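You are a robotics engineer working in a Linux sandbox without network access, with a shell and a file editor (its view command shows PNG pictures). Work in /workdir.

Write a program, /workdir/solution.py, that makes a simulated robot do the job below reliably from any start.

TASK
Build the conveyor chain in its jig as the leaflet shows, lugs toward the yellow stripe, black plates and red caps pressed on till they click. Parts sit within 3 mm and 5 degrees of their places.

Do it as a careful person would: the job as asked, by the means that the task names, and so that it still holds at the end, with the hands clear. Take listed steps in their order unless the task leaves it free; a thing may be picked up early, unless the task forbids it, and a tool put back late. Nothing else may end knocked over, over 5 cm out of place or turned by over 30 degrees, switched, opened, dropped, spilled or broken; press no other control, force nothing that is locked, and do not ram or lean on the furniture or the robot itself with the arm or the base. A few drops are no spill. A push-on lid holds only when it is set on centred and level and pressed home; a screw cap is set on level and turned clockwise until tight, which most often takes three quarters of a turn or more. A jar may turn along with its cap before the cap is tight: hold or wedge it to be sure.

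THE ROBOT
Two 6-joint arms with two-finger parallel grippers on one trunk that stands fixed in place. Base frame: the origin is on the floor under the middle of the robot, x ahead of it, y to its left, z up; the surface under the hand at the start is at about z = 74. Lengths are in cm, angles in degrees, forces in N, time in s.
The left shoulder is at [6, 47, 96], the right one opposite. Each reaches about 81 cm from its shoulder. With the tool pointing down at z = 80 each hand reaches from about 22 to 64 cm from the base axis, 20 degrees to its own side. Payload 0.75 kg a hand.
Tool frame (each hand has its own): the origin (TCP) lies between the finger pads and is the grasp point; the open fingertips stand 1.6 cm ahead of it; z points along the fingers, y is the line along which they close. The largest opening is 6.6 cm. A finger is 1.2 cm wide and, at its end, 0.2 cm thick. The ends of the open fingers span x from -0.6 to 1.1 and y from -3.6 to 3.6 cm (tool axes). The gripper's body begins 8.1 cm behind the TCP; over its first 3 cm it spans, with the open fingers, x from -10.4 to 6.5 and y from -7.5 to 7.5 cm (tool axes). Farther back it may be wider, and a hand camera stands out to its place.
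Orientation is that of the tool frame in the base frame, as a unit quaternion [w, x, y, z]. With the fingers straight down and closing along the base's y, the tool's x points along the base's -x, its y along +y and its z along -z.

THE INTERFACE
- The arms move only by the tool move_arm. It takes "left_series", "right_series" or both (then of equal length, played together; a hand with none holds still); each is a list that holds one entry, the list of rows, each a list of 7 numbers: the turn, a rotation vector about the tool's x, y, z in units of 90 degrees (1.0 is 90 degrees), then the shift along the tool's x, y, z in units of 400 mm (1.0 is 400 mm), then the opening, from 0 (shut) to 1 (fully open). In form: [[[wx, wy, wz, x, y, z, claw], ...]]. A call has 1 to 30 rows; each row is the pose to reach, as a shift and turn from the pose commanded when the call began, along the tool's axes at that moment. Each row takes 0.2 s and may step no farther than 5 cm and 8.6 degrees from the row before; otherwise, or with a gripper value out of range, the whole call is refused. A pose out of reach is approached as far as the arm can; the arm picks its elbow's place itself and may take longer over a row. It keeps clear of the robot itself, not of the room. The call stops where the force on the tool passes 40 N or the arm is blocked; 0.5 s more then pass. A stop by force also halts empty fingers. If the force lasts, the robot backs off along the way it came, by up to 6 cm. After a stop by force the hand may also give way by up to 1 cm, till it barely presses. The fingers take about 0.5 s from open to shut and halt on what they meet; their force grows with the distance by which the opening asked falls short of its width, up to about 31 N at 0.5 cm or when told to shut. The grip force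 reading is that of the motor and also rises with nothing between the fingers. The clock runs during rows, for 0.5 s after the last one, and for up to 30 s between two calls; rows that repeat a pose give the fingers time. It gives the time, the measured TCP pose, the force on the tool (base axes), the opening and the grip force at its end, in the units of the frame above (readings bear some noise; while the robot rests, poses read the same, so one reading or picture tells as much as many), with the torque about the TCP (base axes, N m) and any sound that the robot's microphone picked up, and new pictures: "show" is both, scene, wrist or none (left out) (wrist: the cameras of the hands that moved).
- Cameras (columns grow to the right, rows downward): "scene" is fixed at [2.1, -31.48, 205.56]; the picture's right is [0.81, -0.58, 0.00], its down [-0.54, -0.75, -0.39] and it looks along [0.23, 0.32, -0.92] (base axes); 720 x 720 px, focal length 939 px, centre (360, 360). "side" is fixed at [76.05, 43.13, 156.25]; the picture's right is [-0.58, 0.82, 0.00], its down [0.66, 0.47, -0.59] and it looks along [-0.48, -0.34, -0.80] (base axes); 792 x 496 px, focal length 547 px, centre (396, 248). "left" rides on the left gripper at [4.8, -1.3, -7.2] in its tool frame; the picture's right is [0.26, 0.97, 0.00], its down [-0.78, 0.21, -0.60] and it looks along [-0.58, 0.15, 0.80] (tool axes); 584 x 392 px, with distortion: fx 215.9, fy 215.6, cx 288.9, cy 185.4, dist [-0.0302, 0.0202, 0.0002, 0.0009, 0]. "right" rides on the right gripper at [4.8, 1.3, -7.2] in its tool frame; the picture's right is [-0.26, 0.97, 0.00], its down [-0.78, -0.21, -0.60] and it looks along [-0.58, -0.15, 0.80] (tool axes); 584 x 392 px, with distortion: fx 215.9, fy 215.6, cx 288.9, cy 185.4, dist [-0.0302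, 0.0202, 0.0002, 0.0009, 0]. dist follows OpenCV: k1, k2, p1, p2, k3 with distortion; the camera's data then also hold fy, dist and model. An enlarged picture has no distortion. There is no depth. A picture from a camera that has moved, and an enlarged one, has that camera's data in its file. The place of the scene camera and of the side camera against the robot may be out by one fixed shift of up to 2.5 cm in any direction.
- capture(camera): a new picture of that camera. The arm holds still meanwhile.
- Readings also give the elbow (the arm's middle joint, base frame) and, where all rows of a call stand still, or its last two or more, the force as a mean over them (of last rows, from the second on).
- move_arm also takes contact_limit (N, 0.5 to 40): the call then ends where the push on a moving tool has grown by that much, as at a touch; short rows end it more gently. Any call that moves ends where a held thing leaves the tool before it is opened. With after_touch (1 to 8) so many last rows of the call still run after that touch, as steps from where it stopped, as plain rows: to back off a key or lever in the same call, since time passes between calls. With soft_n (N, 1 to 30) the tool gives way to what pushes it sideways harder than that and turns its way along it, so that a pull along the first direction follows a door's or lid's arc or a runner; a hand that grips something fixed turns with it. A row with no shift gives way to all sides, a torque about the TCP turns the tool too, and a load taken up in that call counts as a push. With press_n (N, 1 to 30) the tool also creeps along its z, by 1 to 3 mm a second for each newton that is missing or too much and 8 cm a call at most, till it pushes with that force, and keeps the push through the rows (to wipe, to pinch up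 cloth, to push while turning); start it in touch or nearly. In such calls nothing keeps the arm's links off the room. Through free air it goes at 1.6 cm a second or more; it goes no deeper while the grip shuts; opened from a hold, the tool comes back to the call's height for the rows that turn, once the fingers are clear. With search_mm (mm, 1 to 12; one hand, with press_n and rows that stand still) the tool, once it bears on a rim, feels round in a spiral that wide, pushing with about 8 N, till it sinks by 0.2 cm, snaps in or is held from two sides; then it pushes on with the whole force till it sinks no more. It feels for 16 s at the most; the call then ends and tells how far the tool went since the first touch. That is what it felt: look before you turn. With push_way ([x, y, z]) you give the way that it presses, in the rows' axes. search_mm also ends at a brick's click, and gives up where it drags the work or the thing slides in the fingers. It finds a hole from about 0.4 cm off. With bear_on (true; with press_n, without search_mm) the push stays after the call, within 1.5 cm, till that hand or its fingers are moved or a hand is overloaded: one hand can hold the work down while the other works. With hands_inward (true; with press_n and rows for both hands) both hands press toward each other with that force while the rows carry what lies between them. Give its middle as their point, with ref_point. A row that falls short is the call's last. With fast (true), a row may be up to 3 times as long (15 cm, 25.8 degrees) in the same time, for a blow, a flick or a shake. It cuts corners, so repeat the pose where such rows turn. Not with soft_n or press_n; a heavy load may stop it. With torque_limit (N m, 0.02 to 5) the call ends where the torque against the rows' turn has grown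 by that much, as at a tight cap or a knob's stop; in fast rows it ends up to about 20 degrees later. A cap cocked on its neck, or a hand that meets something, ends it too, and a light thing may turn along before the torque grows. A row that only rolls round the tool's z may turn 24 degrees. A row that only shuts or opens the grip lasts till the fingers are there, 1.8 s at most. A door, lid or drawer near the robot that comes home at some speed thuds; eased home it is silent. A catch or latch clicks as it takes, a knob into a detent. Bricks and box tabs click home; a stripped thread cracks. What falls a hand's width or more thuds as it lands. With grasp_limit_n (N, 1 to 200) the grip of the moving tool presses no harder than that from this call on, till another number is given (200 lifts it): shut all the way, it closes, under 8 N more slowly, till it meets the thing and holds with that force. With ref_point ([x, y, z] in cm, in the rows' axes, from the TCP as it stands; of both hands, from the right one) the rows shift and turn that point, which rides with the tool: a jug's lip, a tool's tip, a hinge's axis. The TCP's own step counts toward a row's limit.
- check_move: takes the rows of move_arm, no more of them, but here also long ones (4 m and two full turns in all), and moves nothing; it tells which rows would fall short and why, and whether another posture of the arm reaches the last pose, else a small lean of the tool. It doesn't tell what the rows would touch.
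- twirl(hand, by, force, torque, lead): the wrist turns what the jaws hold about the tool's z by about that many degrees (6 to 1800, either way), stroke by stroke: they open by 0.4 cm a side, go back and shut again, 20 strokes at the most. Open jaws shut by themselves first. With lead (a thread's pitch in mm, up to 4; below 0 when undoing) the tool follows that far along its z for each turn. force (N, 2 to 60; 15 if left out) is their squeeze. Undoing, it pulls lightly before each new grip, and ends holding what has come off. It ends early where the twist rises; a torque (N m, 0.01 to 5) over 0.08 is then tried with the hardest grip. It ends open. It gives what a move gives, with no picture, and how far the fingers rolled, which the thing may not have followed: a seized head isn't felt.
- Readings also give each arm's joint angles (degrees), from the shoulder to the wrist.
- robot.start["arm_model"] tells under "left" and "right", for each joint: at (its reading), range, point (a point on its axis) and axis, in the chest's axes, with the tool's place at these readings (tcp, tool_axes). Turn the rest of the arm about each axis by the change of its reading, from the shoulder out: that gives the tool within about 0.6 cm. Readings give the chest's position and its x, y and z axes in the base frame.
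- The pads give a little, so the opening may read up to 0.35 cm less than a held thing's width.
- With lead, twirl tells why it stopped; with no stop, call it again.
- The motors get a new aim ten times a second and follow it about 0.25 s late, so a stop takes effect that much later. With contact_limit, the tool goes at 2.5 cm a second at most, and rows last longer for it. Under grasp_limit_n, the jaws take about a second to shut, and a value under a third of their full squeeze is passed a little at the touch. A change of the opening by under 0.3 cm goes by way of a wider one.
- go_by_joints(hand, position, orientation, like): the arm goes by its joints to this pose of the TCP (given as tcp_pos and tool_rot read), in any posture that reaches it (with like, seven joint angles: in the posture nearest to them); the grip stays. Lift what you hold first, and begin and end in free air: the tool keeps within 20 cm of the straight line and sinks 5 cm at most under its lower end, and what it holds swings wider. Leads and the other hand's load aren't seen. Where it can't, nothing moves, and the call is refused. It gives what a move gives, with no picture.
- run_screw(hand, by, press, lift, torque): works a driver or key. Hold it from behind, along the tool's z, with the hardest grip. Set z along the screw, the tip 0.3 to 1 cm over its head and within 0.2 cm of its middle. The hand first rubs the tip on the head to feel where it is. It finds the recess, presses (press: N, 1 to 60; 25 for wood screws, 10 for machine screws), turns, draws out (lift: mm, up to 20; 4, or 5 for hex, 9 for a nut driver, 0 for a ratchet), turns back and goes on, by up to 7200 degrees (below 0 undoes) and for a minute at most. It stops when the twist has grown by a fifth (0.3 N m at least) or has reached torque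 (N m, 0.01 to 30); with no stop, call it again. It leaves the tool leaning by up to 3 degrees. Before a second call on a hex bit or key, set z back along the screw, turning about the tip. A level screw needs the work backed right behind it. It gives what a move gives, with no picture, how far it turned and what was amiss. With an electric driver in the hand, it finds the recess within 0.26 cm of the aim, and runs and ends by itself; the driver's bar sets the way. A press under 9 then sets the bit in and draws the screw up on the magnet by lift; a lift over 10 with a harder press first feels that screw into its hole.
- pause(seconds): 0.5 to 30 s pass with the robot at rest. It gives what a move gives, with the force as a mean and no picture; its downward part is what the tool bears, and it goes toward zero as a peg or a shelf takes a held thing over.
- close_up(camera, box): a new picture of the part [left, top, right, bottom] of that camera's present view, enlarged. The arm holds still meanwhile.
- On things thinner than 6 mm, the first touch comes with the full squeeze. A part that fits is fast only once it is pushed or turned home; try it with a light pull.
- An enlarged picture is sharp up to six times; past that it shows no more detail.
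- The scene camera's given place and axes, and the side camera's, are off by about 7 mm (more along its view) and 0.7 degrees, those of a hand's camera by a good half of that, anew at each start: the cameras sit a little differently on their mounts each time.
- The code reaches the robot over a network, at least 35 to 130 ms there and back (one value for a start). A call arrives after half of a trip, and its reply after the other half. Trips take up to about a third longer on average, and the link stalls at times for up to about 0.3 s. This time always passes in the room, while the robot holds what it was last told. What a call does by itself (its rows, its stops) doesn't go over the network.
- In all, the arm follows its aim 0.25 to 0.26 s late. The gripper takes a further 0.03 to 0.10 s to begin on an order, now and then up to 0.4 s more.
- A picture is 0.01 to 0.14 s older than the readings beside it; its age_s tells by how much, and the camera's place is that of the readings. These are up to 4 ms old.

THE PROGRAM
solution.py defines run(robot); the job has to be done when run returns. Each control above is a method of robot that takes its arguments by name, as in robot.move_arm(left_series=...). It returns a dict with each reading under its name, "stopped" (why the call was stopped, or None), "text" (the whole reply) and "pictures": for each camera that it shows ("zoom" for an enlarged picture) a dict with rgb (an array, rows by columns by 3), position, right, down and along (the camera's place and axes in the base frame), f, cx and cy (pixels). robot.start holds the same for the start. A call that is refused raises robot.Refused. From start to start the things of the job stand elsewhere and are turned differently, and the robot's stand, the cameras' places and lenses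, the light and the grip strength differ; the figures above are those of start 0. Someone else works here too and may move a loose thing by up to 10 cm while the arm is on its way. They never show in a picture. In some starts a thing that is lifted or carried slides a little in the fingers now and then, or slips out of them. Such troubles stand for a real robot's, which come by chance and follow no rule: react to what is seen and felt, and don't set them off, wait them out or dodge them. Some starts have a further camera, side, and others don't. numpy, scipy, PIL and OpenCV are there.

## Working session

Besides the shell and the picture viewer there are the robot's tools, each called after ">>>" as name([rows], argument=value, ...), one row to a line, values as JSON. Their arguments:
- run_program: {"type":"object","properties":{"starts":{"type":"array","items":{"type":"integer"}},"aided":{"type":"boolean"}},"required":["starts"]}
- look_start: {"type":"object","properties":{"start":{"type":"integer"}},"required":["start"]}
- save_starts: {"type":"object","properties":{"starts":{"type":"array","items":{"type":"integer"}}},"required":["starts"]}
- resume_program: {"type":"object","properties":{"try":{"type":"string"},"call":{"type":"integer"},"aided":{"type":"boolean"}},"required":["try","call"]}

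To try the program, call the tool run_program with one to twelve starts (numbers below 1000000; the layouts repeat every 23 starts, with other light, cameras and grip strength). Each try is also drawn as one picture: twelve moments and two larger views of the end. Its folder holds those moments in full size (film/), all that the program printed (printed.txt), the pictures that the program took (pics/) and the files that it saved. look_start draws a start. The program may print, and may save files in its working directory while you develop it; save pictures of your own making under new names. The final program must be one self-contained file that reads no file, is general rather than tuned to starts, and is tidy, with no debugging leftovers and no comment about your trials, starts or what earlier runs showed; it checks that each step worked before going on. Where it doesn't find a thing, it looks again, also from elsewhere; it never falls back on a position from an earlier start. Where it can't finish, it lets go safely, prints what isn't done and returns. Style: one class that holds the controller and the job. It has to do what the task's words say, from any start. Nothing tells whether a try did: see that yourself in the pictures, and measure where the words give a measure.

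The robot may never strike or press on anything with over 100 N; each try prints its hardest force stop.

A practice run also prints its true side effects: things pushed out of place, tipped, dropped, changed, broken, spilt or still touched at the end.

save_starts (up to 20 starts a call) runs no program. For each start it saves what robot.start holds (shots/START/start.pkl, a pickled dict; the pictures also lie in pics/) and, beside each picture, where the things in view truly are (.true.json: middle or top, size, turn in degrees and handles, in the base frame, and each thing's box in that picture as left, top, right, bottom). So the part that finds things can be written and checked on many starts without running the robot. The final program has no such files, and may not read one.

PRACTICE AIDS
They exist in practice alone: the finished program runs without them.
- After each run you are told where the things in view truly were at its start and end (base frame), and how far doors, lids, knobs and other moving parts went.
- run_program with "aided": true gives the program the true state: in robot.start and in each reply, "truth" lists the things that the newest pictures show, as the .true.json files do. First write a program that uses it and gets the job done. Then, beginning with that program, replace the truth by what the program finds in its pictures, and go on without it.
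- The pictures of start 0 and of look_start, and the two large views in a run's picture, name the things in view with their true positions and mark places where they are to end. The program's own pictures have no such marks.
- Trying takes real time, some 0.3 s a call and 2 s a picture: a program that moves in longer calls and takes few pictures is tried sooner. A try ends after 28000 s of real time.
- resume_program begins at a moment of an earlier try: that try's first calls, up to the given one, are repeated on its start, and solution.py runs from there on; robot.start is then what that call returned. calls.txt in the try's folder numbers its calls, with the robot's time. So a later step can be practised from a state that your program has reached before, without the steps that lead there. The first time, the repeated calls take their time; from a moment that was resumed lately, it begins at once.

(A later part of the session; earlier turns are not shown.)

```bash
cd /workdir && cat src/40_fit.py src/45_search.py src/50_arm.py src/55_kinds.py
```

```text
# ---------------------------------------------------------------- fitting models to pictures

def new_picture(shot, camera):
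    """An undistorted picture whose camera has the given pose."""
    rgb = cv2.GaussianBlur(shot["rgb"].astype(np.float32), (0, 0), 0.7)
    return SimpleNamespace(rgb=rgb, f=shot["f"], centre=np.array([shot["cx"], shot["cy"]]) - 0.5,
                           size=np.array(rgb.shape[1::-1]), camera=camera)


def camera_of(shot):
    axes = np.array([shot["right"], shot["down"], shot["along"]]).T
    return pose(shot["position"], Rotation.from_matrix(axes).as_matrix())


def project(picture, points):
    local = (np.asarray(points) - picture.camera[:3, 3]) @ picture.camera[:3, :3]
    return local[..., :2] / np.maximum(local[..., 2:], 0.1) * picture.f + picture.centre


def sample(image, pixels):
    pixels = pixels.astype(np.float32)
    return cv2.remap(image, pixels[..., 0], pixels[..., 1], cv2.INTER_LINEAR, borderMode=cv2.BORDER_REPLICATE)


def hidden(points, eye, solids, margin):
    """Which points have a solid, grown by the margin, between them and the eye."""
    out = np.zeros(len(points), bool)
    for planes, _ in solids:
        start = points @ planes[:, :3].T + planes[:, 3] - margin
        rate = planes[:, :3] @ eye + planes[:, 3] - margin - start
        cross = -start / np.where(np.abs(rate) < 1e-9, 1e-9, rate)
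        enter = np.where(rate < 0, cross, 0).max(1, initial=0)
        leave = np.where(rate >= 0, cross, 1).min(1, initial=1)
        out |= enter < leave
    return out


def all_edges(shape, eye):
    """Points, tangents, outward directions, cues and lifts of a shape's edges, seen from an eye in its frame."""
    points, tangent, face, other = (shape.edges[:, k:k + 3] for k in (0, 3, 6, 9))
    sight = unit(eye - points)
    facing = ((sight * face).sum(1) > 0).astype(int) + ((sight * other).sum(1) > 0)
    cues = np.choose(facing, [NONE, shape.edges[:, 12], shape.edges[:, 13]])
    parts = [(points, tangent, np.cross(tangent, face), cues, shape.edges[:, 14])]
    axis, radius = shape.rods[:, :3], shape.rods[:, 3:4]
    level = (eye - axis) * [1, 1, 0]
    lean = np.minimum(radius / (norm(level, axis=1, keepdims=True) + 1e-9), 1)
    for side in (-1, 1):
        out = unit(level) * lean + side * np.cross(UP, unit(level)) * np.sqrt(1 - lean ** 2)
        parts.append((axis + out * radius, np.tile(UP, (len(axis), 1)), out,
                      shape.rods[:, 4] * (lean[:, 0] < 0.5), np.zeros(len(axis))))
    return [np.concatenate(column) for column in zip(*parts)]


def visible_edges(shape, frame, picture, hiders=()):
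    """The edge samples of a shape that show in a picture, with their pixels and outward normals."""
    eye = picture.camera[:3, 3]
    own_eye = carry(inv(frame), eye)
    own, tangent, out, cues, lift = all_edges(shape, own_eye)
    points = carry(frame, own)
    pixels = project(picture, points)
    index = np.flatnonzero((cues > 0) & (pixels > 3).all(1) & (pixels < picture.size - 4).all(1))
    index = index[~hidden(own[index] + np.outer(lift[index], UP), own_eye, shape.solids, -0.02)]
    index = index[~hidden(points[index], eye, hiders, 0.06)]
    along = unit(project(picture, carry(frame, own[index] + 0.01 * tangent[index])) - pixels[index])
    away = project(picture, carry(frame, own[index] + 0.01 * out[index])) - pixels[index]
    normals = along[:, ::-1] * [1, -1]
    normals *= np.where((normals * away).sum(1) < 0, -1, 1)[:, None]
    return SimpleNamespace(index=index, points=points[index], pixels=pixels[index], normals=normals,
                           cues=cues[index].astype(int))


def edge_worth(inner, outer, cues):
    """The size of a colour step, and from 0 to 1 how well it suits the cue."""
    size = norm(outer - inner, axis=-1)
    change = np.log((outer + 12) / (inner + 12))
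    contrast = norm(change, axis=-1)
    agreement = np.where(cues == ANY, 1, (change * CUES[cues]).sum(-1) / (contrast + 1e-6))
    worth = np.clip(agreement * 3, 0, 1) * contrast ** 2 / (contrast ** 2 + 0.01) * size ** 2 / (size ** 2 + 30)
    return size, worth


def edges_near(picture, seen, reach):
    """For each sample, the offsets along its normal and the worth of the best few edges within reach."""
    steps = np.arange(-reach - 2, reach + 3)
    line = seen.pixels[:, None] + steps[None, :, None] * seen.normals[:, None]
    along = (seen.normals[:, ::-1] * [1, -1])[:, None]
    profile = sum(sample(picture.rgb, line + k * along) for k in (-1.2, 0, 1.2)) / 3
    size, worth = edge_worth(profile[:, :-2], profile[:, 2:], seen.cues[:, None])
    before, here, after = size[:, :-2], size[:, 1:-1], size[:, 2:]
    worth = worth[:, 1:-1] * ((here >= before) & (here > after))
    offsets = steps[2:-2] + np.clip(0.5 * (after - before) / np.maximum(2 * here - before - after, 1e-6), -0.5, 0.5)
    best = np.argsort(-worth, axis=1)[:, :5]
    return np.take_along_axis(offsets, best, 1), np.take_along_axis(worth, best, 1)


def edge_rates(picture, seen, pivot):
    """Pixels by which each sample moves along its normal for a unit turn about the pivot or a unit shift."""
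    local = (seen.points - picture.camera[:3, 3]) @ picture.camera[:3, :3]
    rate = np.c_[seen.normals, -(seen.normals * local[:, :2]).sum(1) / local[:, 2]] * picture.f / local[:, 2:]
    rate = rate @ picture.camera[:3, :3].T
    return np.c_[np.cross(seen.points - pivot, rate), rate]


def fit(shape, guess, pictures, doubt, reach=8, hiders=(), pivot=None, start=None):
    """Moves a shape from the guess, which has the given doubt about the pivot, onto the pictures' edges.

    Gives its pose, the share of its visible edges that were found, their count, and the information
    that the pictures hold about the pose.
    """
    pivot = guess[:3, 3] if pivot is None else pivot
    frame = guess if start is None else start
    prior = inv(doubt)
    found = SimpleNamespace(pose=frame, score=0.0, count=0, information=np.zeros((6, 6)))
    for width in (reach, max(reach // 2, 3), 3):
        views = [(picture, visible_edges(shape, frame, picture, hiders)) for picture in pictures]
        views = [(picture, seen) for picture, seen in views if len(seen.index)]
        if not views:
            return found
        at = carry(frame @ inv(guess), pivot)
        so_far = np.r_[gap(frame, guess)[:3], at - pivot]
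        offsets, worth = map(np.vstack, zip(*[edges_near(picture, seen, width) for picture, seen in views]))
        rates = np.vstack([edge_rates(picture, seen, at) for picture, seen in views])
        step = np.zeros(6)
        for blur in np.geomspace(width / 2, max(width / 8, 0.7), 8):
            misses = offsets - (rates @ step)[:, None]
            votes = worth ** 2 * np.exp(-0.5 * (misses / blur) ** 2)
            votes /= votes.sum(1, keepdims=True) + 0.15
            noise = EDGE_NOISE ** 2 + blur ** 2
            information = rates.T @ (rates * votes.sum(1)[:, None]) / noise
            step = np.linalg.solve(information + prior, rates.T @ (votes * offsets).sum(1) / noise - prior @ so_far)
        frame = nudged(frame, step, at)
    hits = (worth * np.exp(-0.5 * ((offsets - (rates @ step)[:, None]) / 1.1) ** 2)).max(1)
    return SimpleNamespace(pose=frame, score=float(hits.mean()), count=len(hits), information=information)


def better(expected, other):
    """The expected fit, unless the other is clearly better."""
    return other if other.score > expected.score + 0.12 else expected


def slide(shape, guess, picture, reach, hiders=(), yaws=(0,)):
    """The guess, turned by one of the yaws and slid across the view by up to reach pixels, where it suits best."""
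    stride = max(1.5, reach / 14)
    soft = cv2.GaussianBlur(picture.rgb, (0, 0), 0.5 * stride)
    ticks = np.arange(-reach, reach + 0.1, stride)
    shifts = np.stack(np.meshgrid(ticks, ticks), -1).reshape(-1, 2)
    best, frame = -1.0, guess
    for yaw in yaws:
        turned = nudged(guess, np.r_[UP * np.radians(yaw), 0, 0, 0], guess[:3, 3])
        seen = visible_edges(shape, turned, picture, hiders)
        if len(seen.index) < 10:
            continue
        some = slice(None, None, len(seen.index) // 160 + 1)
        spots, across = seen.pixels[some, None] + shifts, seen.normals[some, None] * stride
        worth = edge_worth(sample(soft, spots - across), sample(soft, spots + across), seen.cues[some, None])[1]
        scores = (worth ** 2).mean(0) * (1 - 0.1 * (shifts ** 2).sum(1) / reach ** 2)
        if scores.max() > best:
            best = scores.max()
            middle = seen.pixels.mean(0) - picture.centre
            rays = unit(np.c_[[middle, middle + shifts[scores.argmax()]], [picture.f] * 2]) @ picture.camera[:3, :3].T
            frame = nudged(turned, np.r_[np.cross(*rays), 0, 0, 0], picture.camera[:3, 3])
    return frame


# ---------------------------------------------------------------- searching pictures for outlines

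def new_template(height, scale, swing, *lines):
    """Level lines, each (corners, cue), to be sought at that many pixels a cm, turned by up to `swing` either way."""
    shape = new_shape()
    for corners, cue in lines:
        add_rim(shape, corners, 0, (cue, cue), 7 / scale)
    points = shape.edges[:, :3] * scale
    radius = norm(points, axis=1).max()
    yaws = np.linspace(-swing, swing, int(np.radians(swing) * radius * 0.8) + 1, endpoint=False)
    return SimpleNamespace(height=height, scale=scale, yaws=yaws, points=points, margin=int(radius) + 2,
                           normals=np.degrees(np.arctan2(shape.edges[:, 10], shape.edges[:, 9])),
                           cues=shape.edges[:, 12].astype(int))


def search(template, picture, area, least):
    """Yields the likely poses of an outline within an area of the table, best first."""
    border = template.margin / template.scale
    ticks = [np.arange(low - border, high + border, 1 / template.scale) for low, high in area.T]
    pixels = project(picture, np.stack(np.broadcast_arrays(ticks[0][:, None], ticks[1], TABLE + template.height), -1))
    in_view = ((pixels > 0) & (pixels < picture.size - 1)).all(-1)
    plan = cv2.GaussianBlur(sample(picture.rgb, pixels), (0, 0), 0.7)
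    grid = np.indices(in_view.shape)[::-1].transpose(1, 2, 0)
    maps = {}
    for sector, across in enumerate(circle(1.2, 12)[:, 1::-1]):
        for cue in set(template.cues):
            maps[sector, cue] = edge_worth(sample(plan, grid - across), sample(plan, grid + across), cue)
    strongest = np.max([size for size, _ in maps.values()], axis=0) + 1e-6
    for key, (size, worth) in maps.items():
        worth = (worth * np.clip(size / strongest * 4 - 2.5, 0, 1) * in_view).astype(np.float32)
        maps[key] = np.pad(cv2.GaussianBlur(cv2.dilate(worth, np.ones((3, 3))), (0, 0), 1.0), template.margin)
    best, best_yaw = np.zeros((2, *in_view.shape), np.float32)
    for yaw in template.yaws:
        total = np.zeros_like(best)
        spots = np.rint(carry(pose(yaw=yaw), template.points)).astype(int) + template.margin
        for (row, column, _), normal, cue in zip(spots, template.normals, template.cues):
            total += maps[round((normal + yaw) / 30) % 12, cue][row:row + len(ticks[0]), column:column + len(ticks[1])]
        best_yaw[total > best] = yaw
        best = np.maximum(best, total)
    best /= len(template.points)
    while best.max() > least:
        row, column = np.unravel_index(best.argmax(), best.shape)
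        yield pose((ticks[0][row], ticks[1][column], TABLE), yaw=best_yaw[row, column])
        cv2.circle(best, (int(column), int(row)), max(12, template.margin // 2), 0, -1)


# ---------------------------------------------------------------- arm geometry

DOWN = np.diag([-1.0, 1.0, -1.0])
JOINT_AXES = np.eye(3)[[2, 1, 1, 2, 1, 2]]
JOINT_LIMITS = np.array([[-120, -12, 19, -120, 18, -168], [120, 78, 150, 120, 120, 168]])
JOINT_STIFFNESS = np.array([43.0, 265, 227, 10, 37, 10]) * 100 * np.pi / 180
JOINT_FRICTION = np.array([0.2, 0.87, 0.4, 0.28, 0.28, 0.28])
JOINT_LAG = np.array([0.0, -0.75, 0.35, -0.15, -0.3, 0.0])

# How the fingers' true pose differs from the readings: joint offsets, an offset at the tool,
# a shift of the shoulder, and a rest that changes as the arm moves.
OFFSETS, AT_TOOL, AT_BASE, REST = slice(0, 6), slice(6, 12), slice(12, 15), slice(15, 21)
ERROR_SPREAD = np.r_[np.radians([3, 0.5, 0.6, 2, 2, 2.5]), np.radians([0.3] * 3), 0.08, 0.05, 0.15, 2.5, 2.5, 1.0,
                     np.radians([0.12] * 3), [0.07] * 3]


def read_tool(reply, side):
    return pose(reply[side + "_tcp_pos"], Rotation.from_quat(np.roll(reply[side + "_tool_rot"], -1)).as_matrix())


def new_arm(side, start):
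    model = start["arm_model"][side]
    points = np.array([model["point"][k] for k in (1, 3, 5)] + [model["tcp"]])
    upper, fore, hand = norm(np.diff(points, axis=0), axis=1)
    arm = SimpleNamespace(side=side, sign=np.sign(points[0, 1]), shoulder=points[0] + start["chest position"],
                          lengths=(0, upper, fore, 0, hand, 0), aim=read_tool(start, side), lag=JOINT_LAG.copy(),
                          opening=FULL_OPENING, width=start[side + "_grip_width"], held=None,
                          errors=np.zeros(len(ERROR_SPREAD)), doubt=np.diag(ERROR_SPREAD ** 2), parked=False)
    arm.errors[AT_TOOL][3] = 0.3
    arm.joints = joints_at(arm, arm.aim)
    arm.mount = inv(arm.aim) @ camera_of(start["pictures"][side])
    arm.eye = shifted(arm.mount, -arm.errors[AT_TOOL][3:])
    arm.view = new_picture(start["pictures"][side], arm.aim @ arm.mount)
    return arm


def tool_at(arm, joints):
    frame = pose(arm.shoulder)
    for axis, angle, length in zip(JOINT_AXES, np.radians(joints), arm.lengths):
        frame[:3, :3] = frame[:3, :3] @ turn(axis * angle)
        frame[:3, 3] += frame[:3, 2] * length
    return frame


def joints_at(arm, tools):
    """Joint angles in degrees for one or many tool poses. Out of reach the elbow is straight."""
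    _, upper, fore, _, hand, _ = arm.lengths
    x, y, z = (tools[..., :3, 3] - hand * tools[..., :3, 2] - arm.shoulder).reshape(-1, 3).T
    waist = np.arctan2(y, x)
    elbow = np.arccos(np.clip((x * x + y * y + z * z - upper ** 2 - fore ** 2) / (2 * upper * fore), -1, 1))
    shoulder = np.arctan2(np.hypot(x, y), z) - np.arctan2(fore * np.sin(elbow), upper + fore * np.cos(elbow))
    forearm = Rotation.from_euler("ZY", np.c_[waist, shoulder + elbow]).as_matrix()
    wrist = (forearm.transpose(0, 2, 1) @ tools[..., :3, :3].reshape(-1, 3, 3)).transpose(1, 2, 0)
    angles = np.c_[waist, shoulder, elbow, np.arctan2(wrist[1, 2], wrist[0, 2]),
                   np.arccos(np.clip(wrist[2, 2], -1, 1)), np.arctan2(wrist[2, 1], -wrist[2, 0])]
    return np.degrees(angles).reshape(*tools.shape[:-2], 6)


def true_tool(arm, errors=None):
    """Where the fingers are, by the joint readings and what is known of their errors."""
    errors = arm.errors if errors is None else errors
    tool = tool_at(arm, arm.joints + np.degrees(errors[OFFSETS])) @ nudged(np.eye(4), errors[AT_TOOL], np.zeros(3))
    return shifted(nudged(tool, errors[REST], tool[:3, 3]), errors[AT_BASE])


def joints_for(arm, tools):
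    """The joint readings at which the fingers truly have these poses."""
    tools = np.array(tools)
    tools[..., :3, 3] -= arm.errors[AT_BASE] + arm.errors[REST][3:]
    tools[..., :3, :3] = turn(-arm.errors[REST][:3]) @ tools[..., :3, :3]
    tools = tools @ inv(nudged(np.eye(4), arm.errors[AT_TOOL], np.zeros(3)))
    return joints_at(arm, tools) - np.degrees(arm.errors[OFFSETS])


def error_rates(arm):
    """How the fingers turn and shift with each of the errors."""
    tool = true_tool(arm)
    return np.array([gap(true_tool(arm, arm.errors + step), tool) for step in np.eye(len(arm.errors)) * 1e-4]).T * 1e4


def run_up(arm):
    """Degrees a cm for each joint in a descent that moves them all while the fingertips go straight down."""
    rates = error_rates(arm)[:, OFFSETS]
    rates = rates[3:] + np.cross(rates[:3].T, true_tool(arm)[:3, 2] * FINGERTIP).T
    ways = np.radians([0.6, 0, 0.9, 0, 0, 1.0])
    ways[[1, 3, 4]] = np.linalg.solve(rates[:, [1, 3, 4]], -UP - rates @ ways)
    return np.clip(np.degrees(ways), -5, 5)


def learn(arm, tool, information):
    """Kalman update of the errors from the fingers' pose as a picture gave it."""
    rates = error_rates(arm)
    before = rates @ arm.doubt @ rates.T
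    gain = arm.doubt @ rates.T @ inv(before)
    for _ in range(3):
        arm.errors += gain @ gap(tool, true_tool(arm))
    arm.doubt -= gain @ (before - inv(inv(before) + information)) @ gain.T


def forget(arm, way):
    """Lets the local rest of the errors fade after the joints have gone that many degrees."""
    keep = np.ones(len(arm.errors))
    keep[REST] = np.exp(-(way + 0.5) / 30)
    arm.errors *= keep
    arm.doubt = arm.doubt * np.outer(keep, keep) + np.diag((1 - keep ** 2) * ERROR_SPREAD ** 2)


def rows_for(arm, aims):
    steps = [inv(arm.aim) @ aim for aim in aims]
    return [np.r_[turn_of(step[:3, :3]) * 2 / np.pi, step[:3, 3] / 40, arm.opening / FULL_OPENING].tolist()
            for step in steps]


def line(start, goal):
    """Poses along the straight way from start to goal."""
    step = gap(goal, start)
    count = int(max(norm(step[3:]), np.degrees(norm(step[:3])) / 3)) + 1
    return [nudged(start, step * (k + 1) / count, start[:3, 3]) for k in range(count)]


# ---------------------------------------------------------------- the kinds of parts and their seats

def new_kind(name, shape, turns, holds=(), level=0.0, entries=(), clicks=False):
    """A kind of thing, which looks the same at the yaws in `turns`.

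    A hold is (gripped point, height of the fingertips, yaw of the hand, width, cost), and gives grasps that lean
    about the line of the grip. `level` is the height of the seated part's underside over the jig's top, and
    `entries` are the heights at which it must be lined up on its way down.
    """
    grasps = []
    for (point, low, yaw, width, cost), flip, lean in product(holds, (0, 180), np.radians(range(-48, 49, 8))):
        depth = (point[2] - low - 0.5 * abs(np.sin(lean))) / np.cos(lean)
        tool = pose(point, DOWN @ turn((0, lean, 0)), yaw + flip) @ pose(UP * (depth - FINGERTIP))
        grasps.append(SimpleNamespace(tool=tool, width=width, cost=cost + 6 * lean ** 2, flush=low == 0,
                                      steady=cost < 3 and abs(lean) < 0.6))
    corners = np.vstack([corners for _, corners in shape.solids])
    return SimpleNamespace(name=name, shape=shape, turns=np.array([pose(yaw=yaw) for yaw in turns]), grasps=grasps,
                           corners=corners, radius=norm(corners[:, :2], axis=1).max(), height=corners[:, 2].max(),
                           level=level, entries=entries, clicks=clicks)


ROUND = range(0, 360, 20)
PIN_TOP, NECK_TOP, POST_TOP, BUSH_TOP = 3.7, 2.4, 2.0, 1.9
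PIN_LINK = new_kind("pin link", pin_link_shape(), (0, 180), level=-SHEET, entries=[0],
                    holds=[((0, 0, 1.0), 0.8, 90, 5.86, 0), ((0, 0, 0.2), 0, 0, 2.39, 3)]
                    + [((ENDS[1], 0, 1.8), 0.7, yaw, 0.78, 4) for yaw in (0, 45, 90, 135)])
BUSH_LINK = new_kind("bush link", bush_link_shape(), (0, 180), level=0, entries=[PIN_TOP, POST_TOP],
                     holds=[((ENDS[1], 0, 1.0), 0.6, 90, 1.48, 0), ((0, 0, 0.2), 0, 0, 2.39, 2.5)]
                     + [((ENDS[1], 0, 1.0), 0.6, yaw, 1.48, 3) for yaw in (0, 50, 130)])
ROLLER = new_kind("roller", roller_shape(), ROUND, level=SHEET, entries=[PIN_TOP, NECK_TOP, BUSH_TOP],
                  holds=[((0, 0, 0.6), 0.3, 0, 2.86, 0)])
BLACK_PLATE = new_kind("black plate", black_plate_shape(), (0, 180), level=2.0, entries=[PIN_TOP, NECK_TOP],
                       holds=[((x, 0, 0.2), low, 0, 2.39, 2 * x + 1 + 2 * low) for x in (0, 1.1, 2.2)
                              for low in (0, -0.25, -0.5)], clicks=True)
LUG_PLATE = new_kind("lug plate", lug_plate_shape(), (0,), level=2.4, entries=[PIN_TOP],
                     holds=[((0, 2.015, 1.0), 0.6, 0, 0.33, 0), ((0, 2.015, 0.8), 0.4, 90, 2.76, 3)])
CAP = new_kind("cap", cap_shape(), ROUND, level=2.8, entries=[PIN_TOP], holds=[((0, 0, 0.45), 0.2, 0, 1.5, 0)],
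               clicks=True)
TRAY = new_kind("tray", tray_shape(), (0, 180))
KINDS = (PIN_LINK, BUSH_LINK, ROLLER, BLACK_PLATE, LUG_PLATE, CAP, TRAY)

# The leaflet's steps in their order, with the chain's joints numbered from 0 to 5 along the jig.
INNER, OUTER = ([0, 1], [2, 3], [4, 5]), ([1, 2], [3, 4])


def new_seat(kind, joints):
    """A place in the chain, with the heights of the tops that a part has to get over on its way there."""
    stands = {PIN_TOP: any(0 < joint < 5 for joint in joints), POST_TOP: 0 in joints or 5 in joints}
    return SimpleNamespace(kind=kind, joints=joints, pose=pose(((np.mean(joints) - 2.5) * PITCH, 0, kind.level)),
                           entries=[top for top in kind.entries if stands.get(top, True)])


SEATS = [new_seat(kind, joints) for kind, places in (
    (PIN_LINK, OUTER), (BUSH_LINK, INNER), (ROLLER, [[k] for k in range(6)]), (BLACK_PLATE, INNER),
    (LUG_PLATE, OUTER), (CAP, [[k] for k in range(1, 5)])) for joints in places]

JIG = jig_shape()
TABLE_TOP = block_solids(oblong(-200, 200, -200, 200), 0, TABLE)
JIG_TEMPLATE = new_template(JIG_HEIGHT, 3, 180, (oblong(-16, 16, -2.975, 2.1), BLUE), (STRIPE, YELLOW))
LEAFLET_TEMPLATE = new_template(0, 1.5, 25, ([(0, 21.1), (0, -21.1)], LIGHT), ([(8, 22), (0, 21.1)], LIGHT),
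                                ([(0, -21.1), (8, -22)], LIGHT))
# Outlines to search for, the share of each that must show, and the kinds that it may turn out to be.
SOUGHT = ((new_template(0.4, 4, 90, (TRAY_OUTLINE, LIGHT)), 0.65, [TRAY]),
          (new_template(0.6, 12, 0, (circle(0.78, 12)[:, :2], RED)), 0.78, [CAP]),
          (new_template(1.5, 10, 0, (circle(1.45, 12)[:, :2], LIGHT), (circle(0.78, 12)[::-1, :2], LIGHT)), 0.8,
           [ROLLER]),
          (new_template(0.7, 8, 90, (OUTLINE, DARK)), 0.68, [BUSH_LINK, BLACK_PLATE]),
          (new_template(0.7, 8, 90, (OUTLINE, ANY)), 0.8, [PIN_LINK, LUG_PLATE]),
          (new_template(1.0, 8, 90, (OUTLINE, ANY), *[(circle(0.44, 6)[:, :2] + (x, 0), ANY) for x in ENDS * 2]), 0.7,
           [LUG_PLATE]))


def resting(kind, frame, play):
    """A measured pose, set level if it nearly is, and then down on the table if that is within the play."""
    if tilt_of(frame) > (2 if kind is BLACK_PLATE or kind is LUG_PLATE else 4):
        return frame
    frame = pose(frame[:3, 3], yaw=yaw_of(frame))
    if frame[2, 3] < TABLE + play and play:
        frame[2, 3] = TABLE
    return frame
```

```bash
cd /workdir && cat src/60_class.py src/65_scan.py src/70_plan.py
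```

```text
# ---------------------------------------------------------------- the robot at work

CARRY_LEVEL = TABLE + 12.5
SLACKS = (1.6, 0.7)
DETOUR = 4.0
JIG_WEIGHT = 0.1
TILTS = np.radians([(0, 0, 0), (0, -8, 0), (0, 8, 0), (0, -17, 0), (0, 17, 0), (-12, 0, 0), (12, 0, 0)])
FEELERS = np.vstack([np.zeros((3, 3)), circle(0.07, 4), np.zeros(3), circle(0.13, 6)])


class ChainBuilder:
    """Finds the parts with the hand cameras and sets them into the jig one by one."""

    def __init__(self, robot):
        self.robot = robot
        self.arms = [new_arm(side, robot.start) for side in ("left", "right")]
        self.jig = self.placed = None
        self.clicked = self.troubled = False
        self.loose = []
        self.leaflet = []
        self.built = []

    # ------------------------------------------------------------ moving

    def send(self, arm, aims):
        """Plays the commanded poses as rows and takes the readings at their end."""
        reply = self.robot.move_arm(**{arm.side + "_series": [rows_for(arm, aims)]})
        joints = joints_at(arm, read_tool(reply, arm.side))
        forget(arm, norm(joints - arm.joints))
        arm.aim, arm.joints, arm.width = aims[-1], joints, reply[arm.side + "_grip_width"]
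        self.clicked |= any(sound in str(reply.get("heard")) for sound in ("snap", "click"))
        if reply["stopped"] or "out of reach" in reply["text"]:
            arm.aim = tool_at(arm, joints)
            raise RuntimeError(f"the {arm.side} arm stopped: {reply['stopped'] or 'out of reach'}")
        if arm.held and arm.width < EMPTY:
            raise RuntimeError(f"the {arm.held.kind.name} slipped out of the fingers")

    def drive(self, arm, commands, pace=4.0, tail=()):
        """Runs through the commanded joint angles at about `pace` cm a row, and then through the tail row by row."""
        commands = np.vstack([joints_at(arm, arm.aim), commands])
        aims = [tool_at(arm, joints) for joints in commands]
        steps = np.array([gap(after, before) for before, after in zip(aims, aims[1:])])
        rows = np.maximum(norm(steps[:, 3:], axis=1) / pace, np.degrees(norm(steps[:, :3], axis=1)) / 7.5)
        marks = np.r_[0, np.cumsum(rows + 1e-6)]
        ticks = np.linspace(0, marks[-1], int(marks[-1]) + 2)[1:]
        commands = np.array([np.interp(ticks, marks, one) for one in commands.T]).T
        aims = [tool_at(arm, joints) for joints in [*commands, *tail]]
        for first in range(0, len(aims), 23):
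            self.send(arm, aims[first:first + 23])

    def led(self, arm, wanted):
        """The commands that take the joints along a path: each joint is led by its friction."""
        if (wanted[:, 2] < 9).any():
            raise RuntimeError(f"the {arm.side} arm cannot reach that far")
        ways = np.diff(np.vstack([arm.joints, wanted]), axis=0)
        return wanted + arm.lag + JOINT_FRICTION * np.clip(ways / 0.1, -1, 1)

    def follow(self, arm, path, pace=4.0, push=0.0):
        """Goes along true poses and ends pushing down with `push` N."""
        commands = self.led(arm, joints_for(arm, path))
        if push:
            commands = np.vstack([commands, commands[-1] - push * error_rates(arm)[5, OFFSETS] / JOINT_STIFFNESS])
        self.drive(arm, commands, pace)

    def move(self, arm, goal, pace=2.0, push=0.0):
        self.follow(arm, line(true_tool(arm), goal), pace, push)

    def land(self, arm, goal, touches=False):
        """Comes down on a pose with every joint in motion, so that friction leaves the same lag each time."""
        wanted, ways = joints_for(arm, goal), run_up(arm)
        onto = self.led(arm, np.linspace(arm.joints, wanted - ways, 4)[1:])
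        last = wanted + arm.lag + JOINT_FRICTION * np.sign(ways)
        shares = (0.8, 0.65, 0.52, 0.4, 0.27, 0.13, 0) if touches else (0.6, 0.3, 0.1, 0)
        self.drive(arm, onto, 2.0, [onto[-1]] + [last - share * ways for share in shares])
        miss = norm(gap(goal, true_tool(arm)) * [2, 2, 2, 1, 1, 0.5])
        if not touches:
            short = wanted - arm.joints
            arm.lag += np.clip(miss * 3.5, 0.35, 0.85) * short / max(1, np.abs(short).max() / 1.5)
        return miss

    def rub(self, arm):
        """Rubs a lightly pressed part to and fro with the wrist while the waist sweeps it across."""
        beats = np.arange(1, 29) * np.pi / 2
        swings = np.outer(np.sin(beats / 7), [0.55, 0, 0, 0, 0, 0.55]) + np.outer(np.sin(beats), [0, 0, 0, 0, 1.6, 0])
        self.send(arm, [tool_at(arm, joints) for joints in joints_at(arm, arm.aim) + swings])

    def settle(self, arm, goal, within=0.06, tries=4):
        """Works the hand onto a pose in free air."""
        for _ in range(tries):
            if self.land(arm, goal) < within:
                return

    def travel(self, arm, goal):
        """Goes up, swings over everything on the table and comes down to the goal."""
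        for other in self.arms:
            if other is not arm:
                self.park(other)
        arm.parked = False
        self.swing(arm, goal)

    def swing(self, arm, goal):
        here = true_tool(arm)
        up, over = (shifted(end, UP * max(CARRY_LEVEL - end[2, 3], 0)) for end in (here, goal))
        shares = np.linspace(0, 1, 25)[1:]
        first, last = joints_at(arm, np.array([up, over]))
        across = [tool_at(arm, first + (last - first) * share) for share in shares]
        for tool, share in zip(across, shares):
            tool[2, 3] = up[2, 3] + (over[2, 3] - up[2, 3]) * share
        rise = line(here, up) if up[2, 3] > here[2, 3] else []
        fall = line(over, goal) if over[2, 3] > goal[2, 3] else []
        arm.lag = JOINT_LAG.copy()
        self.follow(arm, rise + across + fall)

    def free(self, arm):
        """Lifts a hand off whatever it met, and takes its commanded pose from the readings if the two have parted."""
        for _ in range(2):
            with suppress(RuntimeError):
                self.send(arm, [shifted(arm.aim, UP * rise) for rise in (0.8, 1.6, 2.5)])
        aim = tool_at(arm, arm.joints + JOINT_LAG - JOINT_FRICTION * [0, 1, 1, 0, -1, 0])
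        if norm(gap(aim, arm.aim) * [20, 20, 20, 1, 1, 1]) > 1.2:
            arm.aim = aim

    def park(self, arm):
        if not arm.parked:
            self.swing(arm, pose((32, 40 * arm.sign, TABLE + 24), DOWN))
            arm.parked = True

    def set_opening(self, arm, opening):
        opening = float(np.clip(opening, 0, FULL_OPENING))
        if opening != arm.opening:
            arm.opening = opening
            self.send(arm, [arm.aim])

    # ------------------------------------------------------------ looking

    def snap(self, arm, box):
        """An enlarged picture from a hand's camera, with the camera where it is believed to be."""
        shot = self.robot.close_up(camera=arm.side, box=[int(edge) for edge in box])["pictures"]["zoom"]
        arm.joints = joints_at(arm, camera_of(shot) @ inv(arm.mount))
        return new_picture(shot, true_tool(arm) @ arm.eye)

    def look(self, arm, points, margin=0.0):
        """A picture that holds the given points, with a margin in cm around them."""
        whole = arm.view
        whole.camera = true_tool(arm) @ arm.eye
        pixels = project(whole, np.reshape(points, (-1, 1, 3)) + circle(margin, 8)).reshape(-1, 2)
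        low = np.clip(pixels.min(0), 0, whole.size - 40)
        return self.snap(arm, [*low, *np.clip(pixels.max(0), low + 40, whole.size)])

    def in_hand(self, arm):
        """The solids of a hand and of what it holds."""
        tool = true_tool(arm)
        solids = solids_at(fingers_shape(arm.width), tool)
        return solids + (solids_at(arm.held.kind.shape, tool @ arm.held.grip) if arm.held else [])

    def find_fingers(self, arm):
        """Learns where the camera sits against the fingers."""
        corners = [finger_point(4, side, 0, 1, rise) for side in (-1, 1) for rise in (-1, 3.5)]
        guess, doubt = np.eye(4), spread(0.3, 0.4)
        for opening in (1.5, 4.0):
            self.set_opening(arm, opening)
            picture = self.look(arm, carry(true_tool(arm), corners), 0.5)
            picture.camera = arm.eye
            shape = fingers_shape(arm.width)
            found = fit(shape, guess, [picture], doubt, 20, start=slide(shape, guess, picture, picture.f / 9))
            if found.score < 0.6:
                return False
            guess, doubt = found.pose, inv(inv(doubt) + found.information)
        arm.eye = inv(guess) @ arm.eye
        return True

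    def assembly(self, *more):
        """The jig with all that is built in it, as one shape."""
        shape = new_shape()
        add_shape(shape, JIG, np.eye(4))
        for seat in (*self.built, *more):
            add_shape(shape, seat.kind.shape, seat.pose)
        return shape

    def locate(self, arm, picture, *more):
        """Corrects the belief about the arm from a picture of the jig; tells whether the jig was made out."""
        shape, hiders, tool, rates = self.assembly(*more), self.in_hand(arm), true_tool(arm), error_rates(arm)
        doubt = rates @ arm.doubt @ rates.T * JIG_WEIGHT
        found = fit(shape, self.jig, [picture], doubt, 12, hiders, tool[:3, 3])
        if found.score < 0.6:
            start = slide(shape, self.jig, picture, picture.f / 8, hiders, (-4, -2, 0, 2, 4))
            start = fit(shape, self.jig, [picture], doubt * 4, 24, hiders, tool[:3, 3], start).pose
            again = fit(shape, self.jig, [picture], doubt, 8, hiders, tool[:3, 3], start)
            found = max(found, again, key=lambda one: one.score)
        if found.score < 0.42:
            return False
        learn(arm, self.jig @ inv(found.pose) @ tool, found.information * JIG_WEIGHT)
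        picture.camera = true_tool(arm) @ arm.eye
        return True

    def look_at_jig(self, arm):
        return self.locate(arm, self.look(arm, carry(self.jig, [(-16, 0, 0), (16, 0, 0)]), 5))

    def view_pose(self, arm, spot, height, yaw):
        """A pose from which a spot on the table shows clear of the fingers; it leans where the spot is far."""
        spot = np.array([*spot, TABLE])
        upright = pose(spot, DOWN, yaw) @ pose((0.24 * height - 3, 0, -height))
        axis = unit(np.cross(spot - arm.shoulder, UP))
        for lean in np.radians(sorted(range(-24, 45, 4), key=abs)):
            tool = nudged(upright, np.r_[axis * lean, 0, 0, 0], spot)
            tool[2, 3] = TABLE + height
            if (joints_for(arm, tool)[1:3] > (-5, 35)).all():
                break
        return tool

    def find_jig(self, arm):
        for spot in ((44, 6), (44, -14), (44, 26), (58, 6)):
            self.travel(arm, self.view_pose(arm, spot, 28, 0))
            picture = self.look(arm, (*spot, TABLE), 26)
            for guess in search(JIG_TEMPLATE, picture, WORK_AREA, 0.5):
                guess = shifted(guess, UP * JIG_HEIGHT)
                found = fit(JIG, guess, [picture], spread(3, 2), 16, self.in_hand(arm))
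                found = fit(JIG, found.pose, [picture], spread(3, 2), 8, self.in_hand(arm))
                if found.score > 0.45:
                    if self.jig is None:
                        self.jig = pose(guess[:3, 3], yaw=yaw_of(found.pose))
                    learn(arm, self.jig @ inv(found.pose) @ true_tool(arm), inv(spread(1, 0.5)))
                    return
        raise RuntimeError("the jig was not found")

    def calibrate(self, arm):
        """Learns the arm's errors by looking at the jig from several sides."""
        for spot in ((42, 30), (50, 18), (38, 6)):
            self.travel(arm, self.view_pose(arm, (spot[0], spot[1] * arm.sign), 14, 0))
            if self.find_fingers(arm):
                break
        else:
            raise RuntimeError(f"the {arm.side} fingers were not made out")
        self.set_opening(arm, FULL_OPENING)
        self.find_jig(arm)
        for along, height, yaw in ((4, 18, 0), (10, 13, 40), (-4, 13, -50), (8, 13, -140)):
            spot = self.jig[:2, 3] + (0, along * arm.sign)
            self.travel(arm, self.view_pose(arm, spot, height, yaw * arm.sign))
            self.look_at_jig(arm)

    # ------------------------------------------------------------ finding the parts

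    def obstacles(self, but=None):
        """The solids of all that stands on the table."""
        solids = self.leaflet + solids_at(self.assembly(), self.jig)
        return sum((solids_at(thing.kind.shape, thing.pose) for thing in self.loose if thing is not but), solids)

    def find_leaflet(self, arm):
        spot = self.jig[:2, 3] + (22, 0)
        self.travel(arm, self.view_pose(arm, spot, 32, -15 * arm.sign))
        picture = self.look(arm, (*spot, TABLE), 32)
        for frame in search(LEAFLET_TEMPLATE, picture, spot + [[-1, -1], [1, 1]], 0.6):
            self.leaflet = solids_at(leaflet_shape(), frame)
            return

    def identify(self, arm, kinds, guess):
        """Takes a close look at something seen, and notes it if it is one of the kinds."""
        picture = self.look(arm, carry(guess, kinds[0].corners), 1.2)
        hiders = self.in_hand(arm)
        tries = []
        for reach in (20, 12):
            for kind, yaw in product(kinds, (0, 180)):
                if yaw == 0 or kind is LUG_PLATE:
                    found = fit(kind.shape, guess @ pose(yaw=yaw), [picture], spread(3, 0.8), reach, hiders)
                    tries.append((fit(kind.shape, found.pose, [picture], spread(4, 0.8), 8, hiders), kind))
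            found, kind = max(tries, key=lambda one: (one[0].score - 0.3) * one[0].count)
            guess = pose(found.pose[:3, 3], yaw=yaw_of(found.pose))
        if found.score > (0.52 if kind is BUSH_LINK else 0.57) and -1 < found.pose[2, 3] - TABLE < 3:
            self.loose.append(SimpleNamespace(kind=kind, pose=resting(kind, found.pose, 0.5), misses=[]))

    def scan(self, arm, spot, leeway=0.0):
        """Looks over the table around a spot and notes the things there that are not known yet."""
        self.set_opening(arm, FULL_OPENING)
        self.travel(arm, self.view_pose(arm, spot, 32, 0))
        area = np.array(spot) + [[-11, -14], [11, 14]]
        area[0, 0] = max(area[0, 0], self.jig[0, 3] - 22.5)
        picture = self.look(arm, np.c_[oblong(*area.T.ravel()), [TABLE] * 4], 4)
        for template, least, kinds in SOUGHT:
            for guess in search(template, picture, area, least - leeway):
                middle = guess[None, :3, 3] + UP * template.height
                middle += 2 * unit(middle - picture.camera[:3, 3])
                known = [solid for thing in self.loose if (thing.kind is TRAY) == (kinds[0] is TRAY)
                         for solid in solids_at(thing.kind.shape, thing.pose)]
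                if not hidden(middle, picture.camera[:3, 3], known + self.leaflet + solids_at(JIG, self.jig), 0.3)[0]:
                    self.identify(arm, kinds, guess)

    def survey(self, arm, leeway=0.0):
        """Scans an arm's half of the table."""
        for ahead, aside in ((-14, 12), (2, 12), (18, 12), (18, 36), (2, 36), (-14, 36)):
            self.scan(arm, self.jig[:2, 3] + (ahead, aside * arm.sign), leeway)

    def look_for(self, arm, part):
        """Forgets a part that is not where it was, and looks around there."""
        self.loose = [thing for thing in self.loose if thing is not part]
        self.scan(arm, part.pose[:2, 3])

    def parts_of(self, kind):
        return [thing for thing in self.loose if thing.kind is kind]

    def seek(self, kind):
        """Looks for a missing part: among the things of which there seem to be too many, and then all over."""
        for thing in self.loose:
            needed = sum(seat.kind is thing.kind for seat in SEATS[len(self.built):])
            if not self.parts_of(kind) and thing.kind is not TRAY and len(self.parts_of(thing.kind)) > needed:
                self.look_for(min(self.arms, key=lambda arm: norm(arm.shoulder - thing.pose[:3, 3])), thing)
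        for leeway, arm in product((0, 0.1), self.arms):
            if not self.parts_of(kind):
                self.survey(arm, leeway)

    def sight(self, arm, part):
        """Measures a loose part's pose afresh; tells whether it is still there."""
        picture = self.look(arm, carry(part.pose, part.kind.corners), 1.5)
        shape, hiders = part.kind.shape, self.in_hand(arm)
        doubt = spread(3 if part.kind.radius > 2 else 0.5, 0.4)
        found = fit(shape, part.pose, [picture], doubt, 14, hiders)
        for tilt in TILTS if part.kind.radius > 2 else TILTS[:1]:
            if found.score < 0.75:
                start = slide(shape, part.pose @ pose(axes=turn(tilt)), picture, 60, hiders, (-5, 0, 5))
                start = fit(shape, start, [picture], doubt, 20, hiders).pose
                found = better(found, fit(shape, start, [picture], doubt, 8, hiders))
        if found.score > 0.45:
            part.pose = resting(part.kind, found.pose, 0)
        return found.score > 0.45

    # ------------------------------------------------------------ choosing arm and grasp

    def strain(self, arm, tools):
        """A cost for each pose that grows toward the joints' limits and is infinite beyond them."""
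        raised = np.array(tools)
        raised[..., 2, 3] = CARRY_LEVEL
        joints = joints_for(arm, [tools, raised])
        room = np.minimum(joints - JOINT_LIMITS[0], JOINT_LIMITS[1] - joints).min((0, -1))
        return np.where(room > 0, 2 * np.exp(-np.abs(room) / 8), np.inf)

    def crowding(self, part, frame, slack):
        """A cost for each turn and grasp of a part at a pose, by how near the hand comes to other things."""
        edge = 18.5 + np.mean([arm.errors[AT_BASE][0] for arm in self.arms])
        solids = self.obstacles(part) + block_solids(oblong(-50, edge, -60, 60), 0, 83) + TABLE_TOP
        solids = [solid for solid in solids if clearance(frame[:3, 3], [solid]) < 17]
        costs = []
        for grasp in part.kind.grasps:
            points, needed = hand_points(min(grasp.width + slack, FULL_OPENING), grasp.width)
            points = np.array([carry(tool, points) for tool in frame @ part.kind.turns @ grasp.tool])
            costs.append(6 * np.maximum(1 - clearance(points + UP * 0.3, solids) / needed, 0).max(1) ** 2)
        return np.array(costs).T

    def free_spots(self, part):
        """Poses on the table at which a part could be set down, and costs for how near they are to other things."""
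        spots = np.array([(*self.jig[:2, 3] + step, TABLE) for step in product(range(-15, 16, 3), range(-30, 31, 3))])
        room = clearance(spots - UP * 10, self.obstacles(part)) - part.kind.radius
        room = np.minimum(room, (spots[:, 0] - 24) / 2)
        yaws = range(0, 360 // len(part.kind.turns), 30)
        return (np.array([pose(spot, yaw=yaw) for spot in spots[room > 0.8] for yaw in yaws]),
                np.repeat(6 * np.exp(-room[room > 0.8] / 1.5), len(yaws)))

    def plan(self, part, seat):
        """The cheapest next move for a part: into its seat, or to a spot from which it can get there."""
        kind = part.kind
        tools = kind.turns[:, None] @ np.array([grasp.tool for grasp in kind.grasps])
        own = np.array([grasp.cost for grasp in kind.grasps])
        home = self.jig @ seat.pose
        at_home = self.crowding(part, home, 0.7) + [0 if grasp.steady else np.inf for grasp in kind.grasps]
        at_part = np.array([self.crowding(part, part.pose, slack) + 0.5 / slack for slack in SLACKS])
        for missed in part.misses:
            at_part += 3 * np.exp(-norm((part.pose @ tools - missed).reshape(*tools.shape[:2], -1), axis=-1))
        takes = np.array([at_part + self.strain(arm, part.pose @ tools) + own for arm in self.arms])
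        seats = np.array([at_home + self.strain(arm, home @ tools) for arm in self.arms])
        goals, gives = home[None], seats[:, None]
        if (takes.min((1, 2)) + seats.min(1)).min() > DETOUR:
            spots, near = self.free_spots(part)
            near += DETOUR + 0.02 * norm(spots[:, :3, 3] - home[:3, 3], axis=1)
            there = np.array([self.strain(arm, spots[:, None, None] @ tools) for arm in self.arms])
            onward = (there.min(2) + own + seats.min(1)[:, None]).min((0, 2)) + near
            best = np.argsort((there.min(2) + takes.min((1, 2))[:, None]).min((0, 2)) + onward)[:24]
            there = there[:, best] + [self.crowding(part, spot, SLACKS[0]) for spot in spots[best]]
            onward = (there.min(2) + own + seats.min(1)[:, None]).min((0, 2)) + near[best]
            goals, gives = np.vstack([goals, spots[best]]), np.hstack([gives, there + onward[:, None, None]])
        totals = takes.min((1, 2)) + gives.min((1, 2))
        side, index = least_at(totals)
        slack, turned = least_at(takes[side][..., index])
        goal, goal_turned = least_at(gives[side][..., index])
        return SimpleNamespace(cost=totals.min(), arm=self.arms[side], part=part, grasp=kind.grasps[index],
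                               slack=SLACKS[slack], turn=kind.turns[turned], goal=goals[goal],
                               goal_turn=kind.turns[goal_turned], seats=goal == 0)
```

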